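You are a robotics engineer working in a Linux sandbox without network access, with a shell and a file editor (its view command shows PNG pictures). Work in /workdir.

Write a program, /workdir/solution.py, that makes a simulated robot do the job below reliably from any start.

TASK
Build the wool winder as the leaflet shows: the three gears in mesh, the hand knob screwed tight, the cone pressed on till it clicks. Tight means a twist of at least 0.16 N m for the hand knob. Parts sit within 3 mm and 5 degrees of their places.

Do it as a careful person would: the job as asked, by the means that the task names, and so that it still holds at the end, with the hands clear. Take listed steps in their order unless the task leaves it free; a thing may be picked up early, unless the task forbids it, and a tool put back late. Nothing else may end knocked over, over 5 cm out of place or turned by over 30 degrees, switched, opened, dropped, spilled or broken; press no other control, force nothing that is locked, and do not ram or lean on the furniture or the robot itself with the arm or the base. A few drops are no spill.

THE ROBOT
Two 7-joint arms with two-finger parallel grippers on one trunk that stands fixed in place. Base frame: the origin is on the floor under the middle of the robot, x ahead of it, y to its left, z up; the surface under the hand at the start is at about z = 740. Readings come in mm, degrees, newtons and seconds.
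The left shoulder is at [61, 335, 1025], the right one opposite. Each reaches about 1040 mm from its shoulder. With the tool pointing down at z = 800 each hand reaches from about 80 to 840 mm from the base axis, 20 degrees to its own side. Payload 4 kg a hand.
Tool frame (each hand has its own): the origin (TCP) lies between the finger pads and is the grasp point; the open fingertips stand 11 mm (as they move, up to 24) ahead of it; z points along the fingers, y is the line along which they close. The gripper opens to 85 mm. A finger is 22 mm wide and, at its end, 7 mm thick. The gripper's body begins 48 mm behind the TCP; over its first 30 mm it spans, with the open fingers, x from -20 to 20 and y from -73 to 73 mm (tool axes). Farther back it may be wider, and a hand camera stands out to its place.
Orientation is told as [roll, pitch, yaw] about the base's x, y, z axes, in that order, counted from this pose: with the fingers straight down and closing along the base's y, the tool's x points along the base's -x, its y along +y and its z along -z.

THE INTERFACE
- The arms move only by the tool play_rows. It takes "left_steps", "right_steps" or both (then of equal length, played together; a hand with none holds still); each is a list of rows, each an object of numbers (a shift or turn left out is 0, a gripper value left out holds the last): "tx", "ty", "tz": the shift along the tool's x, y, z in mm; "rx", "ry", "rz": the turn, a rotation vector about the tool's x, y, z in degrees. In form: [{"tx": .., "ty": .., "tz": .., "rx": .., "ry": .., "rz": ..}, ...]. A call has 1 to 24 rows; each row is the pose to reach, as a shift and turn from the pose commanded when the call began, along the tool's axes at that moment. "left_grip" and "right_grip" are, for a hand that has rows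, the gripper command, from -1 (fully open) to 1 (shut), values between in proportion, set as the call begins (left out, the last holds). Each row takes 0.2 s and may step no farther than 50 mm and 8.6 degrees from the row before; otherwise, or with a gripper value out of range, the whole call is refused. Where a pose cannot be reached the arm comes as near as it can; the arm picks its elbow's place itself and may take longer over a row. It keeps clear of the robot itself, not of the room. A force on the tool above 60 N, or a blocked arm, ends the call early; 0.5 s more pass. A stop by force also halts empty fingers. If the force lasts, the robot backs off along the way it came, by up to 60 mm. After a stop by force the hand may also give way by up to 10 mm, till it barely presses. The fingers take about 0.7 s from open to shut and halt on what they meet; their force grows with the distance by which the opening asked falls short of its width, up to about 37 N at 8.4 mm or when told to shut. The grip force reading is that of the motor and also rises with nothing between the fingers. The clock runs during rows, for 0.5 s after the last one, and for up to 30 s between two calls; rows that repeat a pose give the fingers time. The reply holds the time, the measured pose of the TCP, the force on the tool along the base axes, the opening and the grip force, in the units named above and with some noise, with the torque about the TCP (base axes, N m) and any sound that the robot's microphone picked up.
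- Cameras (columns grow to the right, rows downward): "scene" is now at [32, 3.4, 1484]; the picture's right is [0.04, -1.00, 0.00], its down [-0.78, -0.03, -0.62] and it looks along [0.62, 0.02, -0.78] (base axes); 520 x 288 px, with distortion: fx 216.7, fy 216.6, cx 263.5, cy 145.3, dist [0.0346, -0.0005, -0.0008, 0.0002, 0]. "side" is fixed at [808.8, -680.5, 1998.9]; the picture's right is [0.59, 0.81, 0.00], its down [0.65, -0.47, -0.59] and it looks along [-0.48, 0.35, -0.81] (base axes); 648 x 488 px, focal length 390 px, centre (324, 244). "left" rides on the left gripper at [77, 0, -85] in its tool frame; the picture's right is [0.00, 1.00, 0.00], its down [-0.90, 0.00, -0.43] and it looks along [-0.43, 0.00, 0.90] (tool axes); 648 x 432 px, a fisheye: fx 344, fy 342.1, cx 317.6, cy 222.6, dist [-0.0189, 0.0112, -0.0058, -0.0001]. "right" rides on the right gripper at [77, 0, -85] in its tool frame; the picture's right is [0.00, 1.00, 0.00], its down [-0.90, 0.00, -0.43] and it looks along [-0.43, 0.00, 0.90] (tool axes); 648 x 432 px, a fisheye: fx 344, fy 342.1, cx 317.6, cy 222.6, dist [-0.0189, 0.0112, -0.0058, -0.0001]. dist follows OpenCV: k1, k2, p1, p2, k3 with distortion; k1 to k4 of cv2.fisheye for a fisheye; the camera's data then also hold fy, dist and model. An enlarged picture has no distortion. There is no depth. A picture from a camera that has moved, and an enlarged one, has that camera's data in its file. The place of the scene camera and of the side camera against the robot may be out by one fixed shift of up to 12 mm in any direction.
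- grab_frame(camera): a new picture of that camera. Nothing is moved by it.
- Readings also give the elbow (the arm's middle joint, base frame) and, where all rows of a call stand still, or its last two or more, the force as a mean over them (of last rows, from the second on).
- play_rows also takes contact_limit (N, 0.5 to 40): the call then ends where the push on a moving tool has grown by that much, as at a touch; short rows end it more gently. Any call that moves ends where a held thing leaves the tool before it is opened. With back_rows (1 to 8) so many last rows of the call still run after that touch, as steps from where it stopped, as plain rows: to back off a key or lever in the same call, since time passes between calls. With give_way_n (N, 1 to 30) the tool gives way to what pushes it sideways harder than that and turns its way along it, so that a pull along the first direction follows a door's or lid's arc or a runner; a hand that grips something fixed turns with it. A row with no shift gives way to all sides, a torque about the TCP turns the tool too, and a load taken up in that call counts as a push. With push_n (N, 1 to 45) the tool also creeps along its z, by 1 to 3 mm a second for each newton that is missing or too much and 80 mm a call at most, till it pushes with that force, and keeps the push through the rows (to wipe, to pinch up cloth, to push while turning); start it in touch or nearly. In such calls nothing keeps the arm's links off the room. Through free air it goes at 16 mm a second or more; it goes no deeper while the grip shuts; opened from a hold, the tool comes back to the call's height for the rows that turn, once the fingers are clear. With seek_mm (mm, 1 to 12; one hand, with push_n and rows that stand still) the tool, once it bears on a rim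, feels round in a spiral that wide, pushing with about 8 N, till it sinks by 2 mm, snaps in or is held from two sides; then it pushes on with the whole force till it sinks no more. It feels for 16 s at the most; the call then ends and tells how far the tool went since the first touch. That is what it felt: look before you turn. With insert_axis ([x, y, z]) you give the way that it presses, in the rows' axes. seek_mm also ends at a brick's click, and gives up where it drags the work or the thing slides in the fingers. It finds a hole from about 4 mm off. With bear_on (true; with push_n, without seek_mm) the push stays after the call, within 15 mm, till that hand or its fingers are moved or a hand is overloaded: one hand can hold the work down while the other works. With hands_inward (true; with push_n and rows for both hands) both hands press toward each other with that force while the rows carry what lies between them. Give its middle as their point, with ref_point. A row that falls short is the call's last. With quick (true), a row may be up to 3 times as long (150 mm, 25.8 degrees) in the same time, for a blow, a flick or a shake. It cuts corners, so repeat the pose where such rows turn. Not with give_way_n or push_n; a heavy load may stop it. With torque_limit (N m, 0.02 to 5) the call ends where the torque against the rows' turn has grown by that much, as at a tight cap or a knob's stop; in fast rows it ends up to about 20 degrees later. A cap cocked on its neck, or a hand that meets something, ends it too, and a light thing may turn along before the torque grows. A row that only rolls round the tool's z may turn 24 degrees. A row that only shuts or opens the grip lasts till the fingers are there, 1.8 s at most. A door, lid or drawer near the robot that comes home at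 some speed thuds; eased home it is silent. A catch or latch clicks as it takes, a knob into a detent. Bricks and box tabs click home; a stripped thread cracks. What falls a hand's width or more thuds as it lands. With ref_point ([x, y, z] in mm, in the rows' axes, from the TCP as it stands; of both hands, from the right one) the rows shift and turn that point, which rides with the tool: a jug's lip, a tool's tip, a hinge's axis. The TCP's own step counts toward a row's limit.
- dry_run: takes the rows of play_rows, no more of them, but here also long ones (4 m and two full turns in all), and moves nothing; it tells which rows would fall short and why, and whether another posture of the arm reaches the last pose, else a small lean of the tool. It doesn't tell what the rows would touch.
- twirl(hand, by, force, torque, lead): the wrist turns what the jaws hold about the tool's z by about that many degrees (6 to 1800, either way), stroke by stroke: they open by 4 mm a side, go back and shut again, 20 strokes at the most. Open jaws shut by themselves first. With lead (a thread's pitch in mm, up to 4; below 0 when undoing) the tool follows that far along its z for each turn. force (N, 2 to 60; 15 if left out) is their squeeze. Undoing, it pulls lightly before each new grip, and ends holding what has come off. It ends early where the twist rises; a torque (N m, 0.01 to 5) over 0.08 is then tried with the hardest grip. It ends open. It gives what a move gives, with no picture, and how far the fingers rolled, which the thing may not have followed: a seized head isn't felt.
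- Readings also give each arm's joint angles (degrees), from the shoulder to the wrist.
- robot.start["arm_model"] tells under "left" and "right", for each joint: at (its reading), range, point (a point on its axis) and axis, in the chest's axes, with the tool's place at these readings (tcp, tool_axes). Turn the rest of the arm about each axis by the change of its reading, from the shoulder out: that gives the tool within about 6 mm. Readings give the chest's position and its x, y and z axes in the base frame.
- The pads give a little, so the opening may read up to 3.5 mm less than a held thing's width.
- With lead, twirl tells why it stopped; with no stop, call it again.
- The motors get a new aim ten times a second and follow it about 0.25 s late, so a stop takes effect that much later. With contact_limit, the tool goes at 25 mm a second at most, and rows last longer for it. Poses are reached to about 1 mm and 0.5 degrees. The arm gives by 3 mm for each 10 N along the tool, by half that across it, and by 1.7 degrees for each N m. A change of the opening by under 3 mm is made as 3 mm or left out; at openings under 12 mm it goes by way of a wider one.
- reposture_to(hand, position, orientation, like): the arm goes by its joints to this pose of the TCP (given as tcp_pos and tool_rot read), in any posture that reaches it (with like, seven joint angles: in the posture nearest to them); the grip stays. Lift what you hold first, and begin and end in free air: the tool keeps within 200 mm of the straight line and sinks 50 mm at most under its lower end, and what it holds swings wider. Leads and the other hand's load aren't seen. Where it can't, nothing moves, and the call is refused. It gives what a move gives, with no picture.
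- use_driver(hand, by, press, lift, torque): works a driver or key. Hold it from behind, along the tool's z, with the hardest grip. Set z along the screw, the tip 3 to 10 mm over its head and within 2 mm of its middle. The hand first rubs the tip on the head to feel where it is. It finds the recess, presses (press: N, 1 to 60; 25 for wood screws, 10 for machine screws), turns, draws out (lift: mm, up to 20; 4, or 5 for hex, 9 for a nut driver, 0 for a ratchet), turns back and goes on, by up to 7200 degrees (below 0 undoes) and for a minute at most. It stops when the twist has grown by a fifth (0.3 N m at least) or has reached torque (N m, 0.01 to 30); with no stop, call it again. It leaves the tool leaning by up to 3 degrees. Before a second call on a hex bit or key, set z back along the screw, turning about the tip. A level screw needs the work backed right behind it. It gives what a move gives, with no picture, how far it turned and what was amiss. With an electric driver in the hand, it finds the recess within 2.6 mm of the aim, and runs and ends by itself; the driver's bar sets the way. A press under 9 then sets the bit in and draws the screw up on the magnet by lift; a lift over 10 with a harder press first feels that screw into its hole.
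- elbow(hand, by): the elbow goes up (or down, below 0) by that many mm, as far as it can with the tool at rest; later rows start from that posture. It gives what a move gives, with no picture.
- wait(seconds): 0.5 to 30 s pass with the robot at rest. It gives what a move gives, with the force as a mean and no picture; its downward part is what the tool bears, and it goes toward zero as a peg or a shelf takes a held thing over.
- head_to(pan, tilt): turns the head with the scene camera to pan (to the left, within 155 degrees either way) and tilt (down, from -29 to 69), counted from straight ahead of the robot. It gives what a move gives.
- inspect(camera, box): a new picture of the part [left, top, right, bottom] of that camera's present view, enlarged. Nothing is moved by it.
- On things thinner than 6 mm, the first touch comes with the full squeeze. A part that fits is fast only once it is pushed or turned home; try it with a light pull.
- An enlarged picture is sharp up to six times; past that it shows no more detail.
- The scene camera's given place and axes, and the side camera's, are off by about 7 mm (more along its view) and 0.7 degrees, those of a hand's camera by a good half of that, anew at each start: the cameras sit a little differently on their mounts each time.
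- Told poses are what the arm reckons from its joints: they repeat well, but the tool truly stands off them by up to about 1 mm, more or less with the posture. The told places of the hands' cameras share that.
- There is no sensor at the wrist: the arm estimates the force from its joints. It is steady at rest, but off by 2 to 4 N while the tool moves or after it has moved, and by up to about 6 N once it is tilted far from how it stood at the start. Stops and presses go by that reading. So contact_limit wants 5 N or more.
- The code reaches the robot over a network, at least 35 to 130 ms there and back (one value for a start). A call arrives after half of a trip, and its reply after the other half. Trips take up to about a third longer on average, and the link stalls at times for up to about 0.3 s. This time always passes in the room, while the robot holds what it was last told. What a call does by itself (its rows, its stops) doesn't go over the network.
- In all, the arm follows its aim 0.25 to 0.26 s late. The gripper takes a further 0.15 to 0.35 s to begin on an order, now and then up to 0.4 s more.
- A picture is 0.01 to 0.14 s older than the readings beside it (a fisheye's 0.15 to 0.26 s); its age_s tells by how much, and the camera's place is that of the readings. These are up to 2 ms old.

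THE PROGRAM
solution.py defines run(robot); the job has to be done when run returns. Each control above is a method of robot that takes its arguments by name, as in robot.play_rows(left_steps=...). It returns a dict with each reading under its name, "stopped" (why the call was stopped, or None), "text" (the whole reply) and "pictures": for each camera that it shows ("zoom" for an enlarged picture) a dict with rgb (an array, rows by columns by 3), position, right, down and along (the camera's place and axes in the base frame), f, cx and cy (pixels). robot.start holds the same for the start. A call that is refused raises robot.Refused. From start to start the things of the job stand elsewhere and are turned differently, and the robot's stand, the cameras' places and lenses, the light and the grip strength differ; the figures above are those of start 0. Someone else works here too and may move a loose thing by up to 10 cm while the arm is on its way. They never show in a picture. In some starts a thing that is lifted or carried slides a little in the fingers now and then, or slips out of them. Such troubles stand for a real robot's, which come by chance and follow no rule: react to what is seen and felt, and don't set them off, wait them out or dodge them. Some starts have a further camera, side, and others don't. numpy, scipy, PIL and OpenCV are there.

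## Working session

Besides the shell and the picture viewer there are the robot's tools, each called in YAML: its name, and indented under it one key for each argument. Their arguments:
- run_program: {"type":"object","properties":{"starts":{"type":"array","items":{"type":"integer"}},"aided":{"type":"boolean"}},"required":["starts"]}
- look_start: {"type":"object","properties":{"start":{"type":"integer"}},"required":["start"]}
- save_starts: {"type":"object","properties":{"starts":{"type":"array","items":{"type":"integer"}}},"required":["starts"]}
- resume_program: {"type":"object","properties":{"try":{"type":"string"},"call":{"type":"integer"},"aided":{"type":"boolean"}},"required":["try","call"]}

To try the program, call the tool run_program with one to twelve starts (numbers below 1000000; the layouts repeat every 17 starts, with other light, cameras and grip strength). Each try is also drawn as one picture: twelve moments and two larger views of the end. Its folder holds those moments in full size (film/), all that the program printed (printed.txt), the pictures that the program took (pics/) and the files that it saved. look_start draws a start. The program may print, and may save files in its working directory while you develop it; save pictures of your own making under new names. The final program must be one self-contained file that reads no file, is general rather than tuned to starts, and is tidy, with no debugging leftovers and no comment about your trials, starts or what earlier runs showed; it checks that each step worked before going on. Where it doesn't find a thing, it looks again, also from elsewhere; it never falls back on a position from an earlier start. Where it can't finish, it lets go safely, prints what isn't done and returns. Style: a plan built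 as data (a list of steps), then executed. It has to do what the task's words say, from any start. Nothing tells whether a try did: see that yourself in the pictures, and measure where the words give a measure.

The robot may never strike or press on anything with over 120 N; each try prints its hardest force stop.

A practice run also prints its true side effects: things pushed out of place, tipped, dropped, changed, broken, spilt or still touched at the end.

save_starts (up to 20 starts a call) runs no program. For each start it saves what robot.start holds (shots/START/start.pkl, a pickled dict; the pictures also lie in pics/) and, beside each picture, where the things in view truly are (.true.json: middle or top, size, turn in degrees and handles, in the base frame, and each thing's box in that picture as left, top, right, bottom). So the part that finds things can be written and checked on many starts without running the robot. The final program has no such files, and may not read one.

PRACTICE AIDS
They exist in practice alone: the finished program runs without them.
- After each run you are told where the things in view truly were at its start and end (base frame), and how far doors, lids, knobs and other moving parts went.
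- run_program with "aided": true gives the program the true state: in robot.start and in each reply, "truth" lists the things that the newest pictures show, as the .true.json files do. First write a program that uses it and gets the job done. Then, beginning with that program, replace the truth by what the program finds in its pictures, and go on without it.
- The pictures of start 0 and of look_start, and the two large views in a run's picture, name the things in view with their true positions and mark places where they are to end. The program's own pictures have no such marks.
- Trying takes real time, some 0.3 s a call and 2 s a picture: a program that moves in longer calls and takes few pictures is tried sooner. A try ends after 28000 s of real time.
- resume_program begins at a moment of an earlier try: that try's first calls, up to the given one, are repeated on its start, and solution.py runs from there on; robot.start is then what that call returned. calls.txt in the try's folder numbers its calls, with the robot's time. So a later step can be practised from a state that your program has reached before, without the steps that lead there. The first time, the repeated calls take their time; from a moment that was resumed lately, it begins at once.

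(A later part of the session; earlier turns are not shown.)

```bash
cd /workdir; cat src/00_head.py src/10_shapes.py src/20_parts.py src/30_fit.py
```

```text
"""Builds the wool winder: finds each part by its edges, takes it, and seats it on the base."""
import copy
import math
from dataclasses import dataclass
from functools import cached_property, lru_cache
from itertools import product

import cv2
import numpy as np
from scipy.spatial import cKDTree
from scipy.spatial.transform import Rotation

TABLE = 740.0
BOARD = 8.0
UP = np.array([0.0, 0.0, 1.0])
HANDS = ("left", "right")


class Trouble(Exception):
    """A step did not work out."""


# ---------------------------------------------------------------- geometry

def unit(v):
    v = np.asarray(v, float)
    return v / (np.linalg.norm(v, axis=-1, keepdims=True) + 1e-12)


def turn(vector):
    """Rotation matrix of a rotation vector in degrees."""
    return cv2.Rodrigues(np.radians(np.asarray(vector, float)))[0]


def turn_of(matrix):
    """Rotation vector, in degrees, of a rotation matrix."""
    return Rotation.from_matrix(matrix).as_rotvec(degrees=True)


def heading(degrees):
    return np.array([math.cos(math.radians(degrees)), math.sin(math.radians(degrees)), 0.0])


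def bearing(v):
    return math.degrees(math.atan2(v[1], v[0]))


def angle_between(a, b):
    return math.degrees(math.acos(np.clip(unit(a) @ unit(b), -1, 1)))


def swing(a, b):
    """The shortest rotation that takes direction a to direction b."""
    axis = np.cross(a, b)
    if np.linalg.norm(axis) < 1e-9:
        axis = np.cross(a, [1.0, 0.3, 0.0])
    return turn(unit(axis) * angle_between(a, b))


def wrap(value, period=360.0):
    return (value + period / 2) % period - period / 2


class Pose:
    """A place p and axes R (as columns)."""

    def __init__(self, p=(0, 0, 0), R=None):
        self.p = np.array(p, float)
        self.R = np.eye(3) if R is None else np.array(R, float)

    def __call__(self, points):
        return np.asarray(points, float) @ self.R.T + self.p

    def __mul__(self, other):
        return Pose(self(other.p), self.R @ other.R)

    def inverse(self):
        return Pose(-self.R.T @ self.p, self.R.T)

    def local(self, points):
        return (np.asarray(points, float) - self.p) @ self.R

    def shifted(self, by):
        return Pose(self.p + by, self.R)

    def turned(self, matrix, about=None):
        about = self.p if about is None else about
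        return Pose(about + matrix @ (self.p - about), matrix @ self.R)

    @property
    def axis(self):
        return self.R[:, 2]

    @property
    def tilt(self):
        return angle_between(self.axis, UP)

    @property
    def yaw(self):
        return bearing((swing(self.axis, UP) @ self.R)[:, 0])


# ---------------------------------------------------------------- shapes

def along_lines(starts, ends, spacing):
    """Points and directions along straight lines."""
    points, directions = [], []
    for a, b in zip(np.asarray(starts, float), np.asarray(ends, float)):
        n = max(1, round(np.linalg.norm(b - a) / spacing))
        points.append(a + np.outer((np.arange(n) + 0.5) / n, b - a))
        directions.append(np.tile(unit(b - a), (n, 1)))
    return np.vstack(points), np.vstack(directions)


class Lathe:
    """A turned body. Its profile (r, z) runs from the bottom, outwards, up and inwards again."""

    GRID = 8.0

    def __init__(self, profile, at=(0.0, 0.0)):
        self.profile = np.array(profile, float)
        self.at = np.array([*at, 0.0])
        self.low = self.profile[:, 1].min()
        self.surface_line = along_lines(self.profile[:-1], self.profile[1:], 0.5)[0]
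        cells = (self.profile - (0, self.low)) * self.GRID
        section = np.zeros((int(cells[:, 1].max()) + 3, int(cells[:, 0].max()) + 3), np.uint8)
        cv2.fillPoly(section, [np.round(cells).astype(np.int32)], 1)
        self.section = cv2.erode(section, np.ones((3, 3), np.uint8)).astype(bool)
        self.section[0] = False

    def contains(self, points):
        q = points - self.at
        row = np.clip((q[..., 2] - self.low) * self.GRID + 0.5, 0, self.section.shape[0] - 1)
        column = np.minimum(np.hypot(q[..., 0], q[..., 1]) * self.GRID + 0.5, self.section.shape[1] - 1)
        return self.section[row.astype(int), column.astype(int)]

    def edges(self, eye, spacing, coarse):
        """Rims, and the outline as it is seen from the eye."""
        eye = eye - self.at
        found, last = [], np.array([-9.0, -9.0])
        for corner in self.profile:
            r, z = corner
            if r <= 0 or (coarse and np.linalg.norm(corner - last) < 2.2):
                continue
            last = corner
            a = np.linspace(0, 2 * np.pi, max(10, round(2 * np.pi * r / spacing)), endpoint=False)
            found.append((np.c_[r * np.cos(a), r * np.sin(a), np.full(len(a), z)],
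                          np.c_[-np.sin(a), np.cos(a), np.zeros(len(a))]))
        for (r0, z0), (r1, z1) in zip(self.profile, self.profile[1:]):
            if z1 - z0 < 1.9:
                continue
            cosine = (r0 + (r1 - r0) / (z1 - z0) * (eye[2] - z0)) / (math.hypot(eye[0], eye[1]) + 1e-9)
            if abs(cosine) < 0.97:
                for side in (-1, 1):
                    out = heading(bearing(eye) + side * math.degrees(math.acos(cosine)))
                    found.append(along_lines([out * r0 + UP * z0], [out * r1 + UP * z1], spacing * 0.7))
        return np.vstack([p for p, _ in found]) + self.at, np.vstack([d for _, d in found])

    def surface(self, spacing):
        rims = along_lines(self.profile[:-1], self.profile[1:], spacing)[0]
        rings = []
        for r, z in np.vstack([rims, self.profile]):
            a = np.linspace(0, 2 * np.pi, max(1, round(2 * np.pi * r / spacing)), endpoint=False)
            rings.append(np.c_[r * np.cos(a), r * np.sin(a), np.full(len(a), z)])
        return np.vstack(rings) + self.at


class Teeth:
    """A toothed disc. The flank lists (radius, half width) from root to tip; a tooth lies on x."""

    def __init__(self, count, flank, low, high):
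        self.count, self.flank, self.low, self.high = count, np.array(flank, float), low, high
        self.root, self.radius = self.flank[0, 0], self.flank[-1, 0]
        tooth = np.vstack([self.flank * (1, -1), self.flank[::-1]])
        tooth = np.c_[np.sqrt(tooth[:, 0] ** 2 - tooth[:, 1] ** 2), tooth[:, 1], np.zeros(len(tooth))]
        self.outline = np.vstack([tooth @ turn(UP * 360 * k / count).T for k in range(count)])
        self.samples = {}

    def contains(self, points):
        r = np.hypot(points[..., 0], points[..., 1])
        inside = (points[..., 2] > self.low + 0.1) & (points[..., 2] < self.high - 0.1) & (r < self.radius - 0.1)
        q, r = points[inside], r[inside]
        off = np.abs(wrap(np.arctan2(q[:, 1], q[:, 0]), 2 * np.pi / self.count)) * r
        inside[inside] = (r < self.root - 0.1) | (off < np.interp(r, *self.flank.T) - 0.1)
        return inside

    def edges(self, eye, spacing, coarse):
        if spacing not in self.samples:
            self.samples[spacing] = along_lines(self.outline, np.roll(self.outline, -1, 0), spacing)
        points, directions = self.samples[spacing]
        if coarse:
            flanks = np.abs(np.sum(unit(points) * directions, 1)) > 0.7
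            points, directions = points[flanks][::3], directions[flanks][::3]
        tips = self.outline[np.hypot(*self.outline[:, :2].T) > self.radius - 0.01][::2 if coarse else 1]
        sideways = np.abs(unit(eye)[2]) < 0.85
        posts = along_lines(tips + UP * self.low, tips + UP * self.high, spacing * 3)
        return (np.vstack([points + UP * self.high, points + UP * self.low] + [posts[0]] * int(sideways)),
                np.vstack([directions, directions] + [posts[1]] * int(sideways)))

    def surface(self, spacing):
        return Lathe([(0, self.low), (self.radius, self.low), (self.radius, self.high), (0, self.high)]).surface(spacing)


class Box:
    """A box between two corners; its edges are those of its outline on the table."""

    def __init__(self, least, most):
        self.least, self.most = np.minimum(least, most).astype(float), np.maximum(least, most).astype(float)

    def contains(self, points):
        return ((points > self.least + 0.2) & (points < self.most - 0.2)).all(-1)

    def edges(self, eye, spacing, coarse):
        corners = np.where([(1, 1, 0), (0, 1, 0), (0, 0, 0), (1, 0, 0)], self.most, self.least)
        points, directions = along_lines(corners, np.roll(corners, 1, 0), spacing * 3)
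        facing = np.sum(np.cross(UP, directions) * (eye - points), 1) > 0
        return points + np.outer(~facing, UP * (self.most - self.least)), directions

    def surface(self, spacing):
        ticks = [np.linspace(a, b, math.ceil((b - a) / spacing) + 1) for a, b in zip(self.least, self.most)]
        points = np.stack(np.meshgrid(*ticks), -1).reshape(-1, 3)
        return points[~self.contains(points)]


class Shape:
    """Solids that make up one thing; z runs up along its axis from its foot. Veils only hide edges."""

    def __init__(self, *solids, veils=(), spacing=3.0):
        self.solids, self.veils = solids, tuple(veils)
        self.teeth = next((s.count for s in solids if isinstance(s, Teeth)), 0)
        self.round = len(solids) == 1 and isinstance(solids[0], Lathe)
        self.cloud = np.vstack([s.surface(spacing) for s in solids])
        self.height = self.cloud[:, 2].max()
        self.radius = np.hypot(*self.cloud[:, :2].T).max()
        self.middle = UP * (self.height + self.cloud[:, 2].min()) / 2
        self.size = np.linalg.norm(self.cloud - self.middle, axis=1).max()

    @property
    def body(self):
        return next(s for s in self.solids if isinstance(s, Lathe))

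    def contains(self, points):
        return np.logical_or.reduce([s.contains(points) for s in self.solids + self.veils])

    def width(self, low, high):
        """The greatest diameter of its turned middle, or of its teeth, between two heights."""
        radii, heights = self.body.surface_line.T
        teeth = [s.radius for s in self.solids if isinstance(s, Teeth) and s.high > low]
        return 2 * max([*radii[(heights >= low) & (heights <= high)], *teeth])

    def hides(self, points, eye):
        """Which points, given in the shape's axes, it hides from the eye."""
        way = unit(eye - points)
        nearest = np.sum((self.middle - points) * way, 1)
        chord = self.size ** 2 - np.sum((points + nearest[:, None] * way - self.middle) ** 2, 1)
        hidden = (chord > 0) & (nearest + np.sqrt(np.abs(chord)) > 0)
        steps = np.maximum(nearest - np.sqrt(np.abs(chord)), 0)[hidden, None]
        steps = steps + np.r_[0.6, 1.5, np.arange(3.0, min(2 * self.size, 120), 3.0)]
        hidden[hidden] = self.contains(points[hidden, None] + steps[..., None] * way[hidden, None]).any(1)
        return hidden

    def edges(self, eye, spacing, coarse=False):
        """Points and directions of the edges that the eye sees, all in the shape's axes."""
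        found = [s.edges(eye, spacing, coarse) for s in self.solids]
        points, directions = np.vstack([p for p, _ in found]), np.vstack([d for _, d in found])
        seen = ~self.hides(points, eye) & (np.abs(np.sum(unit(eye - points) * directions, 1)) < 0.93)
        return points[seen], directions[seen]


class Easel:
    """A board that leans back, along y, on a flat foot."""

    round = False

    def __init__(self, half_width, half_depth, height, lean):
        self.half_width, self.half_depth, self.height = half_width, half_depth, height
        self.slope = math.tan(math.radians(lean))
        self.middle, self.size = UP * height / 2, math.hypot(half_width, half_depth, height / 2)
        across, up = (a.ravel() for a in np.meshgrid(np.linspace(-1, 1, 85), np.linspace(0, 1, 60)))
        face = self.face(across, up)
        back = face[:, 1].max() * up + half_depth * (1 - up)
        self.cloud = np.vstack([face, np.c_[face[:, 0], back, face[:, 2]]])

    def face(self, across, up):
        """Points of the board; its width runs from -1 to 1 and its height from 0 to 1."""
        across, up = (a.ravel() for a in np.broadcast_arrays(across, up))
        return np.c_[across * self.half_width, up * self.height * self.slope - self.half_depth, up * self.height]

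    def hides(self, points, eye):
        normal, corner = np.array([0.0, -1.0, self.slope]), self.face(0.0, 0.0)[0]
        share = (corner - points) @ normal / ((eye - points) @ normal + 1e-9)
        x, _, z = (points + share[:, None] * (eye - points)).T
        return (share > 0.005) & (share < 1) & (np.abs(x) < self.half_width) & (z > 0) & (z < self.height)

    def edges(self, eye, spacing, coarse=False):
        board = self.face([-1, 1, 1, -1], [0, 0, 1, 1])
        foot = np.array([(-1, -1, 0), (-1, 1, 0), (1, 1, 0), (1, -1, 0)]) * (self.half_width, self.half_depth, 0)
        points, directions = along_lines([*board, *foot[:3]], [*np.roll(board, 1, 0), *foot[1:]], spacing * 5)
        seen = ~self.hides(points, eye)
        return points[seen], directions[seen]


PLATE, SEAT, PEG = 14.0, 16.0, 15.0
CRANK_X, IDLER_X, SPINDLE_X, SOCKET_X = -67.5, 7.5, 43.5, 110.5
WASHER = [(0, PLATE), (11, PLATE), (11, SEAT - 1), (10, SEAT), (5, SEAT)]
BORE = Lathe([(0, 0), (6, 0)])
SHORT_POST = WASHER + [(5, 36.8), (3.8, 38), (0, 38)]
SHAPES = {
    "base": Shape(
        Box((-129.5, -49.5, 0), (129.5, 49.5, PLATE - 0.6)),
        Lathe(WASHER + [(5, 62.5), (4.2, 63.3), (3.7, 63.3), (4, 76.9), (2.9, 78), (0, 78)], (CRANK_X, 0)),
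        Lathe(SHORT_POST, (IDLER_X, 0)),
        Lathe(SHORT_POST, (SPINDLE_X, 0)),
        Lathe([(0, PLATE), (12, PLATE), (12, 29), (11.1, 30), (6.1, 30), (5.4, 29.3), (5.4, 16), (0, 16)], (SOCKET_X, 0))),
    "crank gear": Shape(
        Teeth(36, [(50.35, 2.65), (54.1, 1.9), (56.65, 0.75)], 0, 12),
        Lathe([(5.3, 12), (12, 12), (12, 41.1), (11, 42), (6, 42), (5.3, 41.4)]),
        BORE,
        Lathe([(0, 12), (4.9, 12), (4.9, 16), (8, 19.5), (8, 37.7), (5, 42), (0, 42)], (-41, 0))),
    "idler gear": Shape(
        Teeth(14, [(17.35, 2.3), (21.1, 1.9), (23.65, 0.75)], 0, 12),
        Lathe([(5.3, 12), (10, 12), (10, 24.1), (9, 25), (6, 25), (5.3, 24.4)]),
        BORE),
    "spindle gear": Shape(
        Teeth(10, [(11.35, 2.2), (15.1, 1.9), (17.65, 0.75)], 0, 12),
        Lathe([(5.3, 12), (10.5, 12), (10.5, 25), (10.5, 27.7), (9.2, 29), (7, 29), (7, 59.7), (5.7, 61), (0, 61)]),
        BORE),
    "thrust ring": Shape(Lathe([(5.35, 0.7), (6, 0), (12.45, 0), (13, 0.7), (13, 4.2), (12.45, 5), (6, 5), (5.35, 4.3)])),
    "hand knob": Shape(Lathe([(4.35, 0.9), (5.05, 0), (8.6, 0), (9, 0.6), (9, 5.1), (13.1, 5.1), (13.9, 6.2), (13.9, 14.8),
                              (13.1, 16), (4.4, 16)])),
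    "platter": Shape(Lathe([(7.4, 0), (40.1, 0), (41.1, 0.9), (41.1, 4.8), (40.1, 6), (16, 6), (16, 18.8), (15, 20), (8, 20),
                            (7.4, 19.3)])),
    "winding cone": Shape(Lathe([(7.2, 1), (8.4, 0), (16.8, 0), (18.2, 1), (13.6, 80.6), (14.9, 87), (11.9, 90), (0, 90)])),
    "yarn guide": Shape(Lathe([(0, 0), (3.8, 0), (5, 1.2), (5, 16), (7, 16), (8, 17), (8, 60), (11, 60), (11, 65), (7, 69),
                               (7, 72), (11, 76), (11, 81), (9, 83), (0, 83)])),
    "gear board": Shape(Box((-95, -110, 0), (95, 110, BOARD))),
    "parts board": Shape(
        Box((-95, -110, 0), (95, 110, BOARD)),
        Lathe([(0, BOARD), (8.5, BOARD), (8.5, PEG), (4, PEG), (4, 22), (2.8, 23), (0, 23)], (55, 0)),
        Lathe([(0, BOARD), (12.6, BOARD), (12.6, 24), (11.8, 25), (5.5, 25)], (60, 70))),
    "leaflet": Easel(210, 96, 265, lean=30),
}


@dataclass(frozen=True)
class Part:
    """Where a part belongs on the base, and how the fingers take it."""
    post: float         # the place of its axis along the base
    seat: float         # the height of its foot when it is home
    entry: float        # the height of its foot when it meets its post
    tips: tuple         # heights above its foot for the fingertips, in a grip from above
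    sides: tuple = ()   # heights above its foot for a grip from the side
    unders: tuple = ()  # heights above its foot for the fingertips, when it lies upside down
    leans: tuple = ()   # tilts at which it likes to rest, each with the number of directions to try
    rest: float = 0.0   # how far above its seat it stops till it is screwed home


PARTS = {
    "crank gear": Part(CRANK_X, seat=SEAT, entry=78, tips=(19, 26), leans=((8, 6),)),
    "idler gear": Part(IDLER_X, seat=SEAT, entry=38, tips=(13.5, 17), sides=(6,), unders=(19, 11),
                       leans=((18, 8), (136, 12), (180, 1))),
    "spindle gear": Part(SPINDLE_X, seat=SEAT, entry=38, tips=(36, 46), sides=(44, 51, 26, 6), unders=(19,), leans=((86, 36), (102, 36))),
    "thrust ring": Part(CRANK_X, seat=SEAT + 42, entry=78, tips=(-1.5, 0.6), sides=(2.5,), leans=((20, 8), (90, 12))),
    "hand knob": Part(CRANK_X, seat=SEAT + 48, entry=78, tips=(4, 9.5), sides=(10,), unders=(14, 11),
                      leans=((20, 8), (68, 16), (90, 16), (180, 1)), rest=7.5),
    "platter": Part(SPINDLE_X, seat=SEAT + 29, entry=SEAT + 61, tips=(8, 12), sides=(3,), unders=(14, 7),
                    leans=((11, 8), (151, 12), (180, 1))),
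    "winding cone": Part(SPINDLE_X, seat=SEAT + 49, entry=SEAT + 61, tips=(57,), sides=(45, 58, 32), unders=(25,), leans=((93, 48),)),
    "yarn guide": Part(SOCKET_X, seat=SEAT, entry=30, tips=(59,), sides=(70.5, 44), unders=(40,), leans=((90, 60),)),
}
OUTLINES = {"crank gear": Shape(*SHAPES["crank gear"].solids[:-1])}

# ---------------------------------------------------------------- pictures

class View:
    """A picture and its camera. The mount is the camera's true pose in its told axes."""

    def __init__(self, picture, mount=None, frame=None):
        self.picture = picture
        self.rgb = picture["rgb"]
        self.height, self.width = self.rgb.shape[:2]
        self.focal = np.array([picture["f"], picture.get("fy", picture["f"])], float)
        self.centre = np.array([picture["cx"], picture["cy"]], float)
        self.dist = picture.get("dist")
        axes = np.array([picture["right"], picture["down"], picture["along"]], float).T
        self.told = Pose(picture["position"], Rotation.from_matrix(axes).as_matrix())
        if frame:
            self.told = frame.inverse() * self.told
        self.mount = mount
        self.remount()
        self.tone = cv2.GaussianBlur(np.log(self.rgb.astype(np.float32) + 14), (0, 0), 0.9)
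        self.blockers = []

    def remount(self):
        self.camera = self.told * self.mount if self.mount else self.told

    def bend(self, r):
        """Distance from the picture's centre, in focal lengths, of a ray whose slope is r."""
        if self.dist is None:
            return r
        k = self.dist
        if self.picture.get("model") == "fisheye":
            a = np.arctan(r)
            return a * (1 + k[0] * a ** 2 + k[1] * a ** 4 + k[2] * a ** 6 + k[3] * a ** 8)
        r = np.minimum(r, 3.0)
        return r * (1 + k[0] * r ** 2 + k[1] * r ** 4)

    def project(self, points):
        q = self.camera.local(points)
        slope = q[..., :2] / np.maximum(q[..., 2:], 1.0)
        r = np.linalg.norm(slope, axis=-1, keepdims=True) + 1e-9
        return self.centre + self.focal * slope * self.bend(r) / r

    def rays(self, pixels):
        bent = (np.asarray(pixels, float) - self.centre) / self.focal
        r = np.linalg.norm(bent, axis=-1, keepdims=True) + 1e-9
        slopes = np.tan(np.linspace(0, 1.24, 600))
        slope = bent / r * (r if self.dist is None else np.interp(r, self.bend(slopes), slopes))
        return unit(np.concatenate([slope, np.ones_like(r)], -1)) @ self.camera.R.T

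    def on_level(self, pixels, z):
        rays = self.rays(pixels)
        return self.camera.p + rays * ((z - self.camera.p[2]) / np.minimum(rays[..., 2:], -0.05))

    def scale(self, point):
        """Pixels to the millimetre at a point."""
        way = unit(point - self.camera.p)
        across = unit(np.cross(way, self.camera.R[:, 1]))
        steps = self.project(point + np.array([across, np.cross(way, across)])) - self.project(point)
        return math.sqrt(abs(np.linalg.det(steps))) + 1e-6

    def shows(self, points, margin=3):
        u, v = self.project(points).T
        seen = (u > margin) & (v > margin) & (u < self.width - margin) & (v < self.height - margin)
        for shape, pose in self.blockers:
            seen &= ~shape.hides(pose.local(points), pose.local(self.camera.p))
        return seen

    def steps_across(self, pixels, normals, reach):
        """Offsets and strengths of the steps in colour along each normal."""
        offsets = np.arange(-reach - 2, reach + 3, dtype=np.float32)
        line = pixels[:, None] + offsets[:, None] * normals[:, None]
        tangents = (normals[:, ::-1] * (1, -1))[:, None]
        tone = sum(cv2.remap(self.tone, (line + s * tangents).astype(np.float32), None, cv2.INTER_LINEAR,
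                             borderMode=cv2.BORDER_REPLICATE) for s in (-1.5, 0, 1.5)) / 3
        slope = np.linalg.norm(tone[:, 2:] - tone[:, :-2], axis=2)
        before, here, after = slope[:, :-2], slope[:, 1:-1], slope[:, 2:]
        floor = 0.02 + 2.5 * np.percentile(slope, 30)
        strength = (here > before) * (here >= after) * here ** 3 / (here ** 3 + floor ** 3)
        shift = (after - before) / (2 * (2 * here - before - after) + 1e-6)
        return offsets[2:-2] + np.clip(shift, -0.5, 0.5), strength


class Trace:
    """The edges of a shape in one view, with the steps in colour that lie near them."""

    def __init__(self, view, shape, pose, reach):
        self.view, self.pose, self.scale = view, pose, min(view.scale(pose(shape.middle)), 16.0)
        self.near = max(0.24 * self.scale, 0.8)
        self.spacing = 1.5 if shape.size < 50 and self.scale > 1.6 else 2.5
        points, directions = shape.edges(pose.local(view.camera.p), self.spacing)
        seen = view.shows(pose(points))
        self.points, directions = points[seen], directions[seen]
        self.usable = len(self.points) >= 12
        if self.usable:
            self.pixels = view.project(pose(self.points))
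            tangents = unit(view.project(pose(self.points + 0.05 * directions)) - self.pixels)
            self.normals = tangents[:, ::-1] * (1, -1)
            self.offsets, self.strengths = view.steps_across(self.pixels, self.normals, math.ceil(reach * self.scale) + 2)

    @cached_property
    def shares(self):
        """What each point counts for: less where many fall on the same bit of the picture."""
        stretch = self.spacing * self.scale
        a, b = cKDTree(self.pixels).query_pairs(stretch, output_type="ndarray").T
        apart = self.pixels[a] - self.pixels[b]
        overlap = ((1 - np.linalg.norm(apart, axis=1) / stretch) * np.sum(self.normals[a] * self.normals[b], 1) ** 2
                   * np.exp(-0.5 * (np.sum(apart * self.normals[a], 1) / self.near) ** 2))
        return 1 / (1 + np.bincount(np.r_[a, b], np.r_[overlap, overlap], len(self.pixels)))

    def across(self, world):
        return np.sum((self.view.project(world) - self.pixels) * self.normals, 1)

    def gradient(self, world):
        return np.stack([self.across(world + 0.05 * e) - self.across(world) for e in np.eye(3)], 1) / 0.05

    def pull(self, pose, blur):
        """For each edge point: where it is, its gradient, how far off the step is, and its weight."""
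        world = pose(self.points)
        sigma = max(blur * self.scale, 0.7)
        gaps = self.offsets - self.across(world)[:, None]
        odds = self.strengths * np.exp(-0.5 * (gaps / sigma) ** 2)
        total = odds.sum(1)
        weight = self.shares * total / (total + 0.15) / sigma ** 2 * 120 / max(self.shares.sum(), 120)
        return world, self.gradient(world), (odds * gaps).sum(1) / (total + 1e-9), weight

    def match(self, pose):
        """The share of the edges that the picture bears out, in every direction, less what chance would give."""
        if not self.usable:
            return 0.0
        gaps = self.offsets - self.across(pose(self.points))[:, None]
        hit, *beside = ((self.strengths * np.exp(-0.5 * ((gaps - s) / self.near) ** 4)).max(1)
                        for s in (0, -3 * self.near, 3 * self.near))
        borne = hit - 0.5 * np.mean(beside, 0)
        facing = (np.array([heading(a)[:2] for a in range(0, 180, 20)]) @ self.normals.T) ** 4 * self.shares
        weakest = np.min(facing @ borne / (facing.sum(1) + 1.0))
        return math.sqrt(max(np.average(borne, weights=self.shares), 0) * max(weakest, 0))

    def nudged(self, middle, slack):
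        """The pose near the traced one whose edges lie best on the steps, found by ever finer random trials."""
        world = self.pose(self.points)
        gradient = self.gradient(world)
        rows = np.c_[gradient, np.radians(np.cross(world - middle, gradient))]
        shares, reach = self.shares / self.shares.sum(), self.offsets.shape[1] // 2
        ticks = np.arange(-reach, reach + 0.1, 0.5)
        table = np.stack([(self.strengths * np.exp(-0.5 * ((self.offsets - t) / self.near) ** 2)).max(1) for t in ticks], 1)
        table[:, [0, -1]] = 0
        firmness = np.diag(np.array(slack, float) ** -2)
        spread = np.linalg.cholesky(np.linalg.inv(rows.T @ (rows * shares[:, None]) / (0.6 * self.scale) ** 2 + 2 * firmness))
        random, best = np.random.default_rng(0), np.zeros((1, 6))
        for width in (1.0, 0.55, 0.3, 0.17, 0.1):
            trials = np.vstack([best, random.choice(best, 900) + width * random.normal(size=(900, 6)) @ spread.T])
            cells = np.clip(np.round(2 * (trials @ rows.T + reach)), 0, len(ticks) - 1).astype(int)
            scores = table[np.arange(len(rows)), cells] @ shares - 0.005 * np.sum(trials @ firmness * trials, 1)
            best = trials[np.argsort(-scores)[:round(40 * width)]]
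        return self.pose.turned(turn(best[0, 3:]), middle).shifted(best[0, :3])


def fit(shape, pose, views, slack, blurs=(1.5, 0.7, 0.3, 0.15), mount=None):
    """Moves a pose till the shape's edges lie on those in the views; gives it and its match.

    The slack tells how far (mm, degrees) it may be off along and about the axes. Each view may
    be off a little by itself, most along its line of sight. A given mount, that of the views'
    camera, is fitted as well, in place.
    """
    spread = np.r_[slack, [4.0] * 3, [0.5] * 3] if mount else np.r_[slack, [1e-4] * 6]
    firmness = np.diag(np.r_[spread ** -2.0, np.zeros(3 * len(views))])
    firmness[3:6, 3:6] += 1e5 * shape.round * np.outer(pose.axis, pose.axis)
    for k, view in enumerate(views):
        sight = pose(shape.middle) - view.camera.p
        depth = 0.04 * sight / min(shape.size, 60)
        firmness[12 + 3 * k:15 + 3 * k, 12 + 3 * k:15 + 3 * k] = np.linalg.inv(0.04 * np.eye(3) + np.outer(depth, depth))
    moved = np.zeros(len(firmness))
    drifts = moved[12:].reshape(-1, 3)
    if mount:
        moved[6:12] = np.r_[mount.p, turn_of(mount.R)]
    traces = []
    for blur in blurs:
        traces = [Trace(view, shape, pose.shifted(drift), max(3 * blur, 1.0)) for view, drift in zip(views, drifts)]
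        for _ in range(5):
            normal, side = firmness.copy(), -firmness @ moved
            middle = pose(shape.middle)
            for k, trace in enumerate(traces):
                if not trace.usable:
                    continue
                world, gradient, gap, weight = trace.pull(pose.shifted(drifts[k]), blur)
                camera = trace.view.camera
                rows = np.zeros((len(gap), len(moved)))
                rows[:, 0:3] = rows[:, 12 + 3 * k:15 + 3 * k] = gradient
                rows[:, 3:6] = np.radians(np.cross(world - middle, gradient))
                rows[:, 6:9] = -gradient @ camera.R
                rows[:, 9:12] = -np.radians(np.cross(world - camera.p, gradient) @ camera.R)
                normal += rows.T @ (rows * weight[:, None])
                side += rows.T @ (gap * weight)
            step = np.linalg.solve(normal, side)
            moved += step
            pose = pose.turned(turn(step[3:6]), middle).shifted(step[:3])
            if mount:
                mount.p, mount.R = moved[6:9].copy(), turn(moved[9:12])
                for view in views:
                    view.remount()
    matches = [trace.match(pose.shifted(drift)) for trace, drift in zip(traces, drifts)]
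    return pose, float(np.average(matches, weights=[len(trace.points) + 1e-6 for trace in traces]))


def match_of(fitted):
    return fitted[1]


def best_fit(shape, pose, view, slack, blurs=(1.5, 0.7), attempts=4):
    """As fit, from several starts: edges may lie on their neighbours' steps, and teeth on the gaps."""
    fine, random = (0.3, 0.15), np.random.default_rng(0)

    def nudge(start):
        trace = Trace(view, shape, start, 3.0)
        nudged = trace.nudged(start(shape.middle), slack) if trace.usable else start
        return Pose(nudged.p, swing(start.axis, nudged.axis) @ start.R) if shape.round else nudged

    found, start = [fit(shape, nudge(pose), [view], slack, fine)], pose
    for attempt in range(attempts):
        rough = [fit(shape, start, [view], slack, blurs + fine)]
        if shape.teeth and rough[0][1] < 0.58:
            turns = [rough[0][0] * Pose(R=turn(UP * 90 * k / shape.teeth)) for k in (1, -1, 2)]
            rough += [fit(shape, turned, [view], slack, blurs[-2:] + fine) for turned in turns]
        found += rough + [fit(shape, nudge(max(rough, key=match_of)[0]), [view], slack, fine)]
        if max(match for _, match in found) > 0.54:
            break
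        jolt = 0.5 * random.normal(size=6) * slack
        start = pose.turned(swing(pose.axis, turn(jolt[3:]) @ pose.axis), pose(shape.middle)).shifted(jolt[:3])
    return max(found, key=match_of)
```

```bash
cd /workdir; cat src/35_search.py src/38_survey.py
```

```text
# ---------------------------------------------------------------- searching a picture

ANY_LEANS = [(lean, max(1, round(20 * math.sin(math.radians(lean))))) for lean in range(15, 181, 15)]

# Log red/green and log blue/green of each part in the hands' cameras: the mean, and how far it strays.
TINTS = {
    "crank gear": ((0.3, -0.5), (0.11, 0.14)),
    "idler gear": ((0.1, -0.27), (0.09, 0.12)),
    "spindle gear": ((0.27, -0.76), (0.18, 0.22)),
    "thrust ring": ((0.32, -0.82), (0.11, 0.18)),
    "hand knob": ((0.07, -0.17), (0.1, 0.13)),
    "platter": ((0.35, -0.55), (0.1, 0.15)),
    "winding cone": ((-0.11, 0.15), (0.19, 0.22)),
    "yarn guide": ((0.04, -0.21), (0.12, 0.14)),
}


def stances(name, leans):
    """The axes of a part at some tilts, each in a number of directions."""
    shape = SHAPES[name]
    spins = [turn(UP * 120 * k / shape.teeth) for k in range(3)] if shape.teeth else [np.eye(3)]
    return [turn(UP * 360 * k / count) @ turn((0, lean, 0)) @ spin for lean, count in leans for k in range(count)
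            for spin in spins[:3 if abs(lean - 90) > 35 else 1] if lean <= 90 or name != "thrust ring"]


def resting(shape, axes, point, floor):
    """The pose with these axes whose middle is over a point and whose lowest point is on a floor."""
    pose = Pose(point - axes @ shape.middle, axes)
    return pose.shifted(UP * (floor - pose(shape.cloud[::5])[:, 2].min()))


class Search:
    """Matches the outlines of things against one view."""

    BINS = 8

    def __init__(self, view, floor):
        self.view, self.floor = view, floor
        middle = view.on_level([view.width / 2, view.height / 2], floor)
        self.shrink = min(1.0, 1.3 / view.scale(middle))
        tone = cv2.resize(np.log(view.rgb.astype(np.float32) + 14), None, fx=self.shrink, fy=self.shrink,
                          interpolation=cv2.INTER_AREA)
        self.tone = cv2.GaussianBlur(tone, (0, 0), 0.7)
        gx, gy = (cv2.Sobel(self.tone, cv2.CV_32F, *d) / 4 for d in ((1, 0), (0, 1)))
        xx, yy, xy = (gx * gx).sum(2), (gy * gy).sum(2), (gx * gy).sum(2)
        floor = (0.04 + 3 * np.percentile(np.sqrt(xx + yy), 30)) ** 2
        self.edges = []
        for a in np.arange(self.BINS) * np.pi / self.BINS:
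            across = (xx - yy) * np.float32(math.cos(2 * a)) + xy * np.float32(2 * math.sin(2 * a))
            edge = np.maximum(across / (xx + yy + 1e-9), 0) ** 2 * (xx + yy) / (xx + yy + floor)
            self.edges.append(cv2.GaussianBlur(edge, (0, 0), 0.8) - 0.6 * cv2.GaussianBlur(edge, (0, 0), 4))

    def to_view(self, cells):
        return (np.asarray(cells) + 0.5) / self.shrink - 0.5

    def to_cells(self, pixels):
        return (pixels + 0.5) * self.shrink - 0.5

    def place(self, shape, axes, cell):
        """The pose of a thing that rests with these axes and has its middle at a cell."""
        height = resting(shape, axes, np.zeros(3), self.floor)(shape.middle)[2]
        return Pose(self.view.on_level(self.to_view(cell), height) - axes @ shape.middle, axes)

    def slide(self, shape, pose, reach, keep=90):
        """The best score of a pose's outline when slid over the picture, and the slide, in cells."""
        points, directions = shape.edges(pose.local(self.view.camera.p), 2.5 if shape.size < 40 else 4.0, coarse=True)
        chosen = np.unique(np.linspace(0, len(points) - 1, keep).astype(int))
        pixels = self.view.project(pose(points[chosen]))
        tangents = self.view.project(pose(points[chosen] + 0.05 * directions[chosen])) - pixels
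        bins = np.round(np.arctan2(tangents[:, 0], -tangents[:, 1]) / np.pi * self.BINS).astype(int) % self.BINS
        total = np.zeros((2 * reach + 1, 2 * reach + 1), np.float32)
        height, width = self.tone.shape[:2]
        for (u, v), k in zip(np.round(self.to_cells(pixels)).astype(int) - reach, bins):
            top, left = max(v, 0), max(u, 0)
            bottom, right = min(v + 2 * reach + 1, height), min(u + 2 * reach + 1, width)
            if top < bottom and left < right:
                total[top - v:bottom - v, left - u:right - u] += self.edges[k][top:bottom, left:right]
        row, column = np.unravel_index(total.argmax(), total.shape)
        return total[row, column] / len(chosen), np.array([column, row]) - reach

    def around(self, name, leans, point, reach, keep=4):
        """The likeliest poses of a thing whose middle lies within some millimetres of a point."""
        shape = OUTLINES.get(name, SHAPES[name])
        cell = np.round(self.to_cells(self.view.project(point))).astype(int)
        found = []
        for axes in stances(name, leans):
            score, slide = self.slide(shape, self.place(shape, axes, cell), math.ceil(reach * self.shrink * self.view.scale(point)))
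            found.append((score, axes, cell + slide))
        kept = []
        for _, axes, middle in sorted(found, key=lambda f: -f[0]):
            if len(kept) < 2 * keep and all(angle_between(axes[:, 2], other.axis) > 14 for _, other in kept):
                score, slide = self.slide(shape, self.place(shape, axes, middle), 4, keep=200)
                kept.append((score, self.place(shape, axes, middle + slide)))
        return [pose for _, pose in sorted(kept, key=lambda f: -f[0])[:keep]]


def turn_to_handle(pose, view):
    """The crank gear's pose, turned by whole teeth so that its red handle lies where the view shows it."""
    gear = SHAPES["crank gear"]
    handle = gear.solids[-1].at + np.outer(np.arange(22, 42, 4), UP)

    def redness(turned):
        tone = cv2.remap(view.tone, view.project(turned(handle)).astype(np.float32)[None], None, cv2.INTER_LINEAR)[0]
        return np.mean(tone[:, 0] + tone[:, 2] - 2 * tone[:, 1])

    turns = [pose * Pose(R=turn(UP * 360 * k / gear.teeth)) for k in range(gear.teeth)]
    reds = np.array([redness(turned) for turned in turns])
    return turns[int(np.argmax(np.roll(reds, 1) + 1.5 * reds + np.roll(reds, -1)))]


def off_colour(name, pose, view):
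    """A malus for a pose at which the view does not show the part's tint."""
    points = pose(SHAPES[name].cloud[::3])
    points = points[view.shows(points)]
    if len(points) == 0:
        return 1.0
    tone = cv2.remap(view.tone, view.project(points).astype(np.float32)[None], None, cv2.INTER_LINEAR)[0]
    mean, spread = TINTS[name]
    return 0.3 * max(np.max(np.abs(np.median(tone[:, ::2] - tone[:, 1:2], 0) - mean) / spread) - 1, 0)


def weighed(name, pose, match, view):
    """A fitted pose, what speaks for it along all its edges, and its match less what is amiss with it."""
    shape = OUTLINES.get(name, SHAPES[name])
    trace = Trace(view, shape, pose, 1.0)
    length = trace.shares.sum() * trace.spacing if trace.usable else 1.0
    sunk = max(TABLE - 3 - pose(shape.cloud)[:, 2].min(), 0)
    match = (match - off_colour(name, pose, view) - 0.02 * sunk) * min(length / (5 * shape.size), 1.0)
    log("  cand", name, pose(shape.middle), pose.tilt, match, (match - 0.25) * length, length / shape.size)
    return pose, (match - 0.25) * length * (0.88 if pose.tilt > 120 else 1.0), match


def either_way_up(name, pose, match, view):
    """The likelier of a fitted pose and its twin that is turned over about its widest rim, with its match."""
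    shape = OUTLINES.get(name, SHAPES[name])
    rim = shape.cloud[np.hypot(*shape.cloud[:, :2].T) > 0.97 * shape.radius, 2]
    twin = pose.turned(turn(180 * pose.R[:, 0]), pose(UP * (rim.min() + rim.max()) / 2))
    rivals = (pose, match), best_fit(shape, twin, view, (4, 4, 4, 6, 6, 6), attempts=1)
    return max(rivals, key=lambda rival: weighed(name, *rival, view)[1])


def identify(name, view, point, reach, floor):
    """The pose of a part near a point in a view, and its match."""
    shape, search, found = OUTLINES.get(name, SHAPES[name]), Search(view, floor), []
    for leans in ([(0, 1), *PARTS[name].leans], ANY_LEANS):
        fits = [best_fit(shape, start, view, (6, 6, 8, 12, 12, 12), (2.2, 1.4, 0.7), attempts=1)
                for start in search.around(name, leans, point, reach)]
        likeliest = max(fits, key=lambda fitted: weighed(name, *fitted, view)[1])
        found.append(weighed(name, *either_way_up(name, *likeliest, view), view))
        if found[-1][2] > 0.54:
            break
    pose, _, match = max(found, key=lambda f: f[1])
    if name == "thrust ring" and pose.tilt > 90:
        pose = pose.turned(turn(180 * pose.R[:, 0]), pose(shape.middle))
    return (turn_to_handle(pose, view) if name == "crank gear" else pose), match


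# ---------------------------------------------------------------- surveying the table by colour

# Log red/green, log blue/green and log green, each against the table top's: the mean and the spread.
PAINTS = {
    "table": ((0.0, 0.0, -0.1), (0.022, 0.035, 0.22)),
    "green": ((-0.15, -0.14, -0.6), (0.05, 0.05, 0.22)),
    "wood": ((0.16, -0.27, 0.1), (0.03, 0.05, 0.2)),
    "tan": ((0.29, -0.38, 0.0), (0.04, 0.06, 0.17)),
    "brown": ((0.37, -0.46, -0.38), (0.045, 0.07, 0.16)),
    "brass": ((0.32, -0.8, -0.55), (0.08, 0.18, 0.4)),
    "cream": ((0.09, -0.12, 0.08), (0.03, 0.04, 0.22)),
    "white": ((0.04, -0.03, 0.48), (0.04, 0.05, 0.17)),
    "black": ((0.06, -0.03, -0.98), (0.04, 0.06, 0.22)),
    "blue": ((-0.25, 0.41, -0.38), (0.08, 0.1, 0.3)),
    "red": ((0.8, -0.1, -0.9), (0.2, 0.15, 0.35)),
}
# For each part: its paints, the radius of the patch that they make, and the heights where that may be.
PATCHES = {
    "crank gear": (("tan",), 46, (20,)),
    "idler gear": (("cream", "white"), 18, (22,)),
    "spindle gear": (("brass",), 15, (20,)),
    "thrust ring": (("brass",), 12, (18, 6)),
    "hand knob": (("black",), 13, (18,)),
    "platter": (("brown",), 37, (15,)),
    "winding cone": (("blue",), 20, (24, 55)),
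    "yarn guide": (("white",), 11, (14, 82)),
}


def grid(half_x, half_y, z, step):
    ticks = [np.linspace(-half, half, round(2 * half / step) + 1) for half in (half_x, half_y)]
    return np.stack(np.meshgrid(*ticks, [z]), -1).reshape(-1, 3)


def border(half_x, half_y, z, step):
    corners = np.array([(1, 1, 1), (-1, 1, 1), (-1, -1, 1), (1, -1, 1)]) * (half_x, half_y, z)
    return along_lines(corners, np.roll(corners, 1, 0), step)[0]


def dots(places, z):
    return np.vstack([grid(6, 6, z, 6) + (x, y, 0) for x, y in places])


# For each big thing: paints, points where they are to be seen, and what that counts for.
PATTERNS = {
    "leaflet": [
        (("cream", "wood"), SHAPES["leaflet"].face(np.linspace(-0.94, 0.94, 8)[:, None], np.linspace(0.04, 0.96, 5)), 1.0),
        (("cream", "wood"), grid(195, 60, 4, 65) + (0, 20, 0), 0.3),
        (("cream", "wood"), SHAPES["leaflet"].face([[-1.1], [1.1]], np.linspace(0.04, 0.96, 5)), -0.3),
        (("table",), grid(195, 0, 4, 50) - (0, 112, 0), 0.3)],
    "base": [
        (("green",), grid(122, 42, 14, 21), 1.0),
        (("green",), border(140, 60, 4, 24), -0.7),
        (("brass", "tan", "brown"), dots([(CRANK_X, 0), (IDLER_X, 0), (SPINDLE_X, 0)], 16), 0.15)],
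    "gear board": [
        (("green",), grid(82, 97, 8, 24), 0.7),
        (("wood", "cream", "tan"), border(92, 107, 8, 16), 0.6),
        (("green",), border(104, 119, 4, 24), -0.5)],
    "parts board": [
        (("wood",), grid(88, 103, 8, 24), 1.0),
        (("wood",), border(104, 119, 4, 24), -0.7),
        (("brass", "tan", "brown"), dots([(55, 0), (60, 70)], 18), 0.15)],
}


class Survey:
    """Wide views, and charts of where each paint shows in them."""

    CELL = 4.0
    PLACES = np.stack(np.meshgrid(np.arange(200.0, 1100, CELL), np.arange(-800.0, 800, CELL), [TABLE], indexing="ij"), -1)[:, :, 0]

    def __init__(self, views):
        self.views = views
        self.shares = [self.paints_of(view) for view in views]
        self.layers = {}

    def paints_of(self, view):
        """For each pixel: the share of each paint in it, and last whether it shows the room at all."""
        tone = cv2.GaussianBlur(np.log(view.rgb.astype(np.float32) + 6), (0, 0), 0.7)
        tint = np.stack([tone[..., 0] - tone[..., 1], tone[..., 2] - tone[..., 1], tone[..., 1]], -1)
        clear = np.ones(tint.shape[:2], np.uint8)
        for shape, pose in view.blockers:
            points = pose(shape.cloud)
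            for (u, v), distance in zip(view.project(points), np.linalg.norm(points - view.camera.p, axis=1)):
                cv2.circle(clear, (int(u), int(v)), math.ceil(5 * view.focal[0] / distance), 0, -1)
        pixels = view.project(grid(230, 480, TABLE, 12) + (560, 0, 0)).astype(np.float32)[None]
        samples = cv2.remap(tint, pixels, None, cv2.INTER_NEAREST)[cv2.remap(clear, pixels, None, cv2.INTER_NEAREST) > 0]
        table = np.array([0.0, -0.15, np.median(samples[:, 2]) if len(samples) else 4.8])
        for spread in (2.5, 2.0, 1.5, 1.0, 1.0, 1.0):
            weights = np.exp(-0.5 * np.sum(((samples - table) / (0.04, 0.05, 0.25) / spread) ** 2, 1))
            table = (weights @ samples + table) / (weights.sum() + 1)
        odds = np.stack([(1 + np.sum(((tint - np.float32(table + mean)) / np.float32(spread)) ** 2, -1) / 8) ** -5.5
                         for mean, spread in PAINTS.values()], -1)
        shares = odds / (odds.sum(-1, keepdims=True) + 0.004)
        return np.dstack([shares * clear[..., None], clear]).astype(np.float32)

    def chart(self, paints, height):
        """How much of these paints shows at a height above each place."""
        if height not in self.layers:
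            points, total = self.PLACES + UP * height, 0
            for view, shares in zip(self.views, self.shares):
                seen = cv2.remap(shares, view.project(points).astype(np.float32), None, cv2.INTER_LINEAR)
                ahead = view.camera.local(points)[..., 2] > 0.4 * np.linalg.norm(points - view.camera.p, axis=-1)
                total = total + seen * np.float32(ahead * view.focal[0] / np.linalg.norm(points - view.camera.p, axis=-1))[..., None]
            self.layers[height] = total / (total[..., -1:] + 0.02)
        return sum(self.layers[height][..., list(PAINTS).index(paint)] for paint in paints)

    @cached_property
    def table(self):
        """Which places lie on the table top."""
        bare = cv2.morphologyEx(np.uint8(self.chart(("table",), 0) > 0.5), cv2.MORPH_OPEN, np.ones((9, 9), np.uint8))
        top = np.zeros_like(bare)
        if bare.any():
            cv2.fillConvexPoly(top, cv2.convexHull(cv2.findNonZero(bare)), 1)
        return top

    def on_table(self, points, margin):
        """Which points lie on the table top, at least a margin from its edge."""
        cells = np.round((points - self.PLACES[0, 0]) / self.CELL).astype(int)
        return cv2.distanceTransform(self.table, cv2.DIST_L2, 3)[cells[:, 0], cells[:, 1]] * self.CELL > margin

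    def sweep(self, name, near=None, blanks=()):
        """The pose in which a big thing's pattern fits best: near a former pose if one is given, and away from blanks."""
        pad, best = 75, (-math.inf, None)
        terms = []
        for paints, points, weight in PATTERNS[name]:
            charts = {z: np.pad(self.chart(paints, z) * (weight / len(points)), pad) for z in set(points[:, 2])}
            terms += [(charts[point[2]], point) for point in points]
        rows, columns = self.PLACES.shape[:2]
        stride = 3 if name == "leaflet" else 1
        places = self.PLACES[::stride, ::stride]
        malus = sum(0.5 * (np.linalg.norm(places - blank, axis=-1) < 60) for blank in blanks)
        if near:
            malus = malus + (np.linalg.norm(places - near.p, axis=-1) > 130)
        for yaw in near.yaw + np.arange(-40, 41, 4.0) if near else np.arange(0, 360, 4.0):
            axes = turn(UP * yaw)
            cells = np.round(np.array([point for _, point in terms]) @ axes.T / self.CELL).astype(int) + pad
            score = sum(chart[i:i + rows:stride, j:j + columns:stride] for (chart, _), (i, j, _) in zip(terms, cells)) - malus
            if score.max() > best[0]:
                best = (score.max(), Pose(places.reshape(-1, 3)[score.argmax()], axes))
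        return best[1]

    def spots(self, name, count):
        """The points where a part's colour stands out most, each with its score."""
        paints, radius, heights = PATCHES[name]
        found = []
        for height in heights:
            chart = self.chart(paints, height)
            patch, around = (cv2.GaussianBlur(chart, (0, 0), k * radius / self.CELL) for k in (0.5, 1.3))
            score = (patch - around) * self.table
            peaks = (score == cv2.dilate(score, np.ones((9, 9)))) & (score > 0.03)
            found += zip(score[peaks], self.PLACES[peaks] + UP * height)
        kept = []
        for score, point in sorted(found, key=lambda f: -f[0]):
            if all(np.linalg.norm((point - other)[:2]) > 25 for _, other in kept):
                kept.append((score, point))
        return kept[:count]
```

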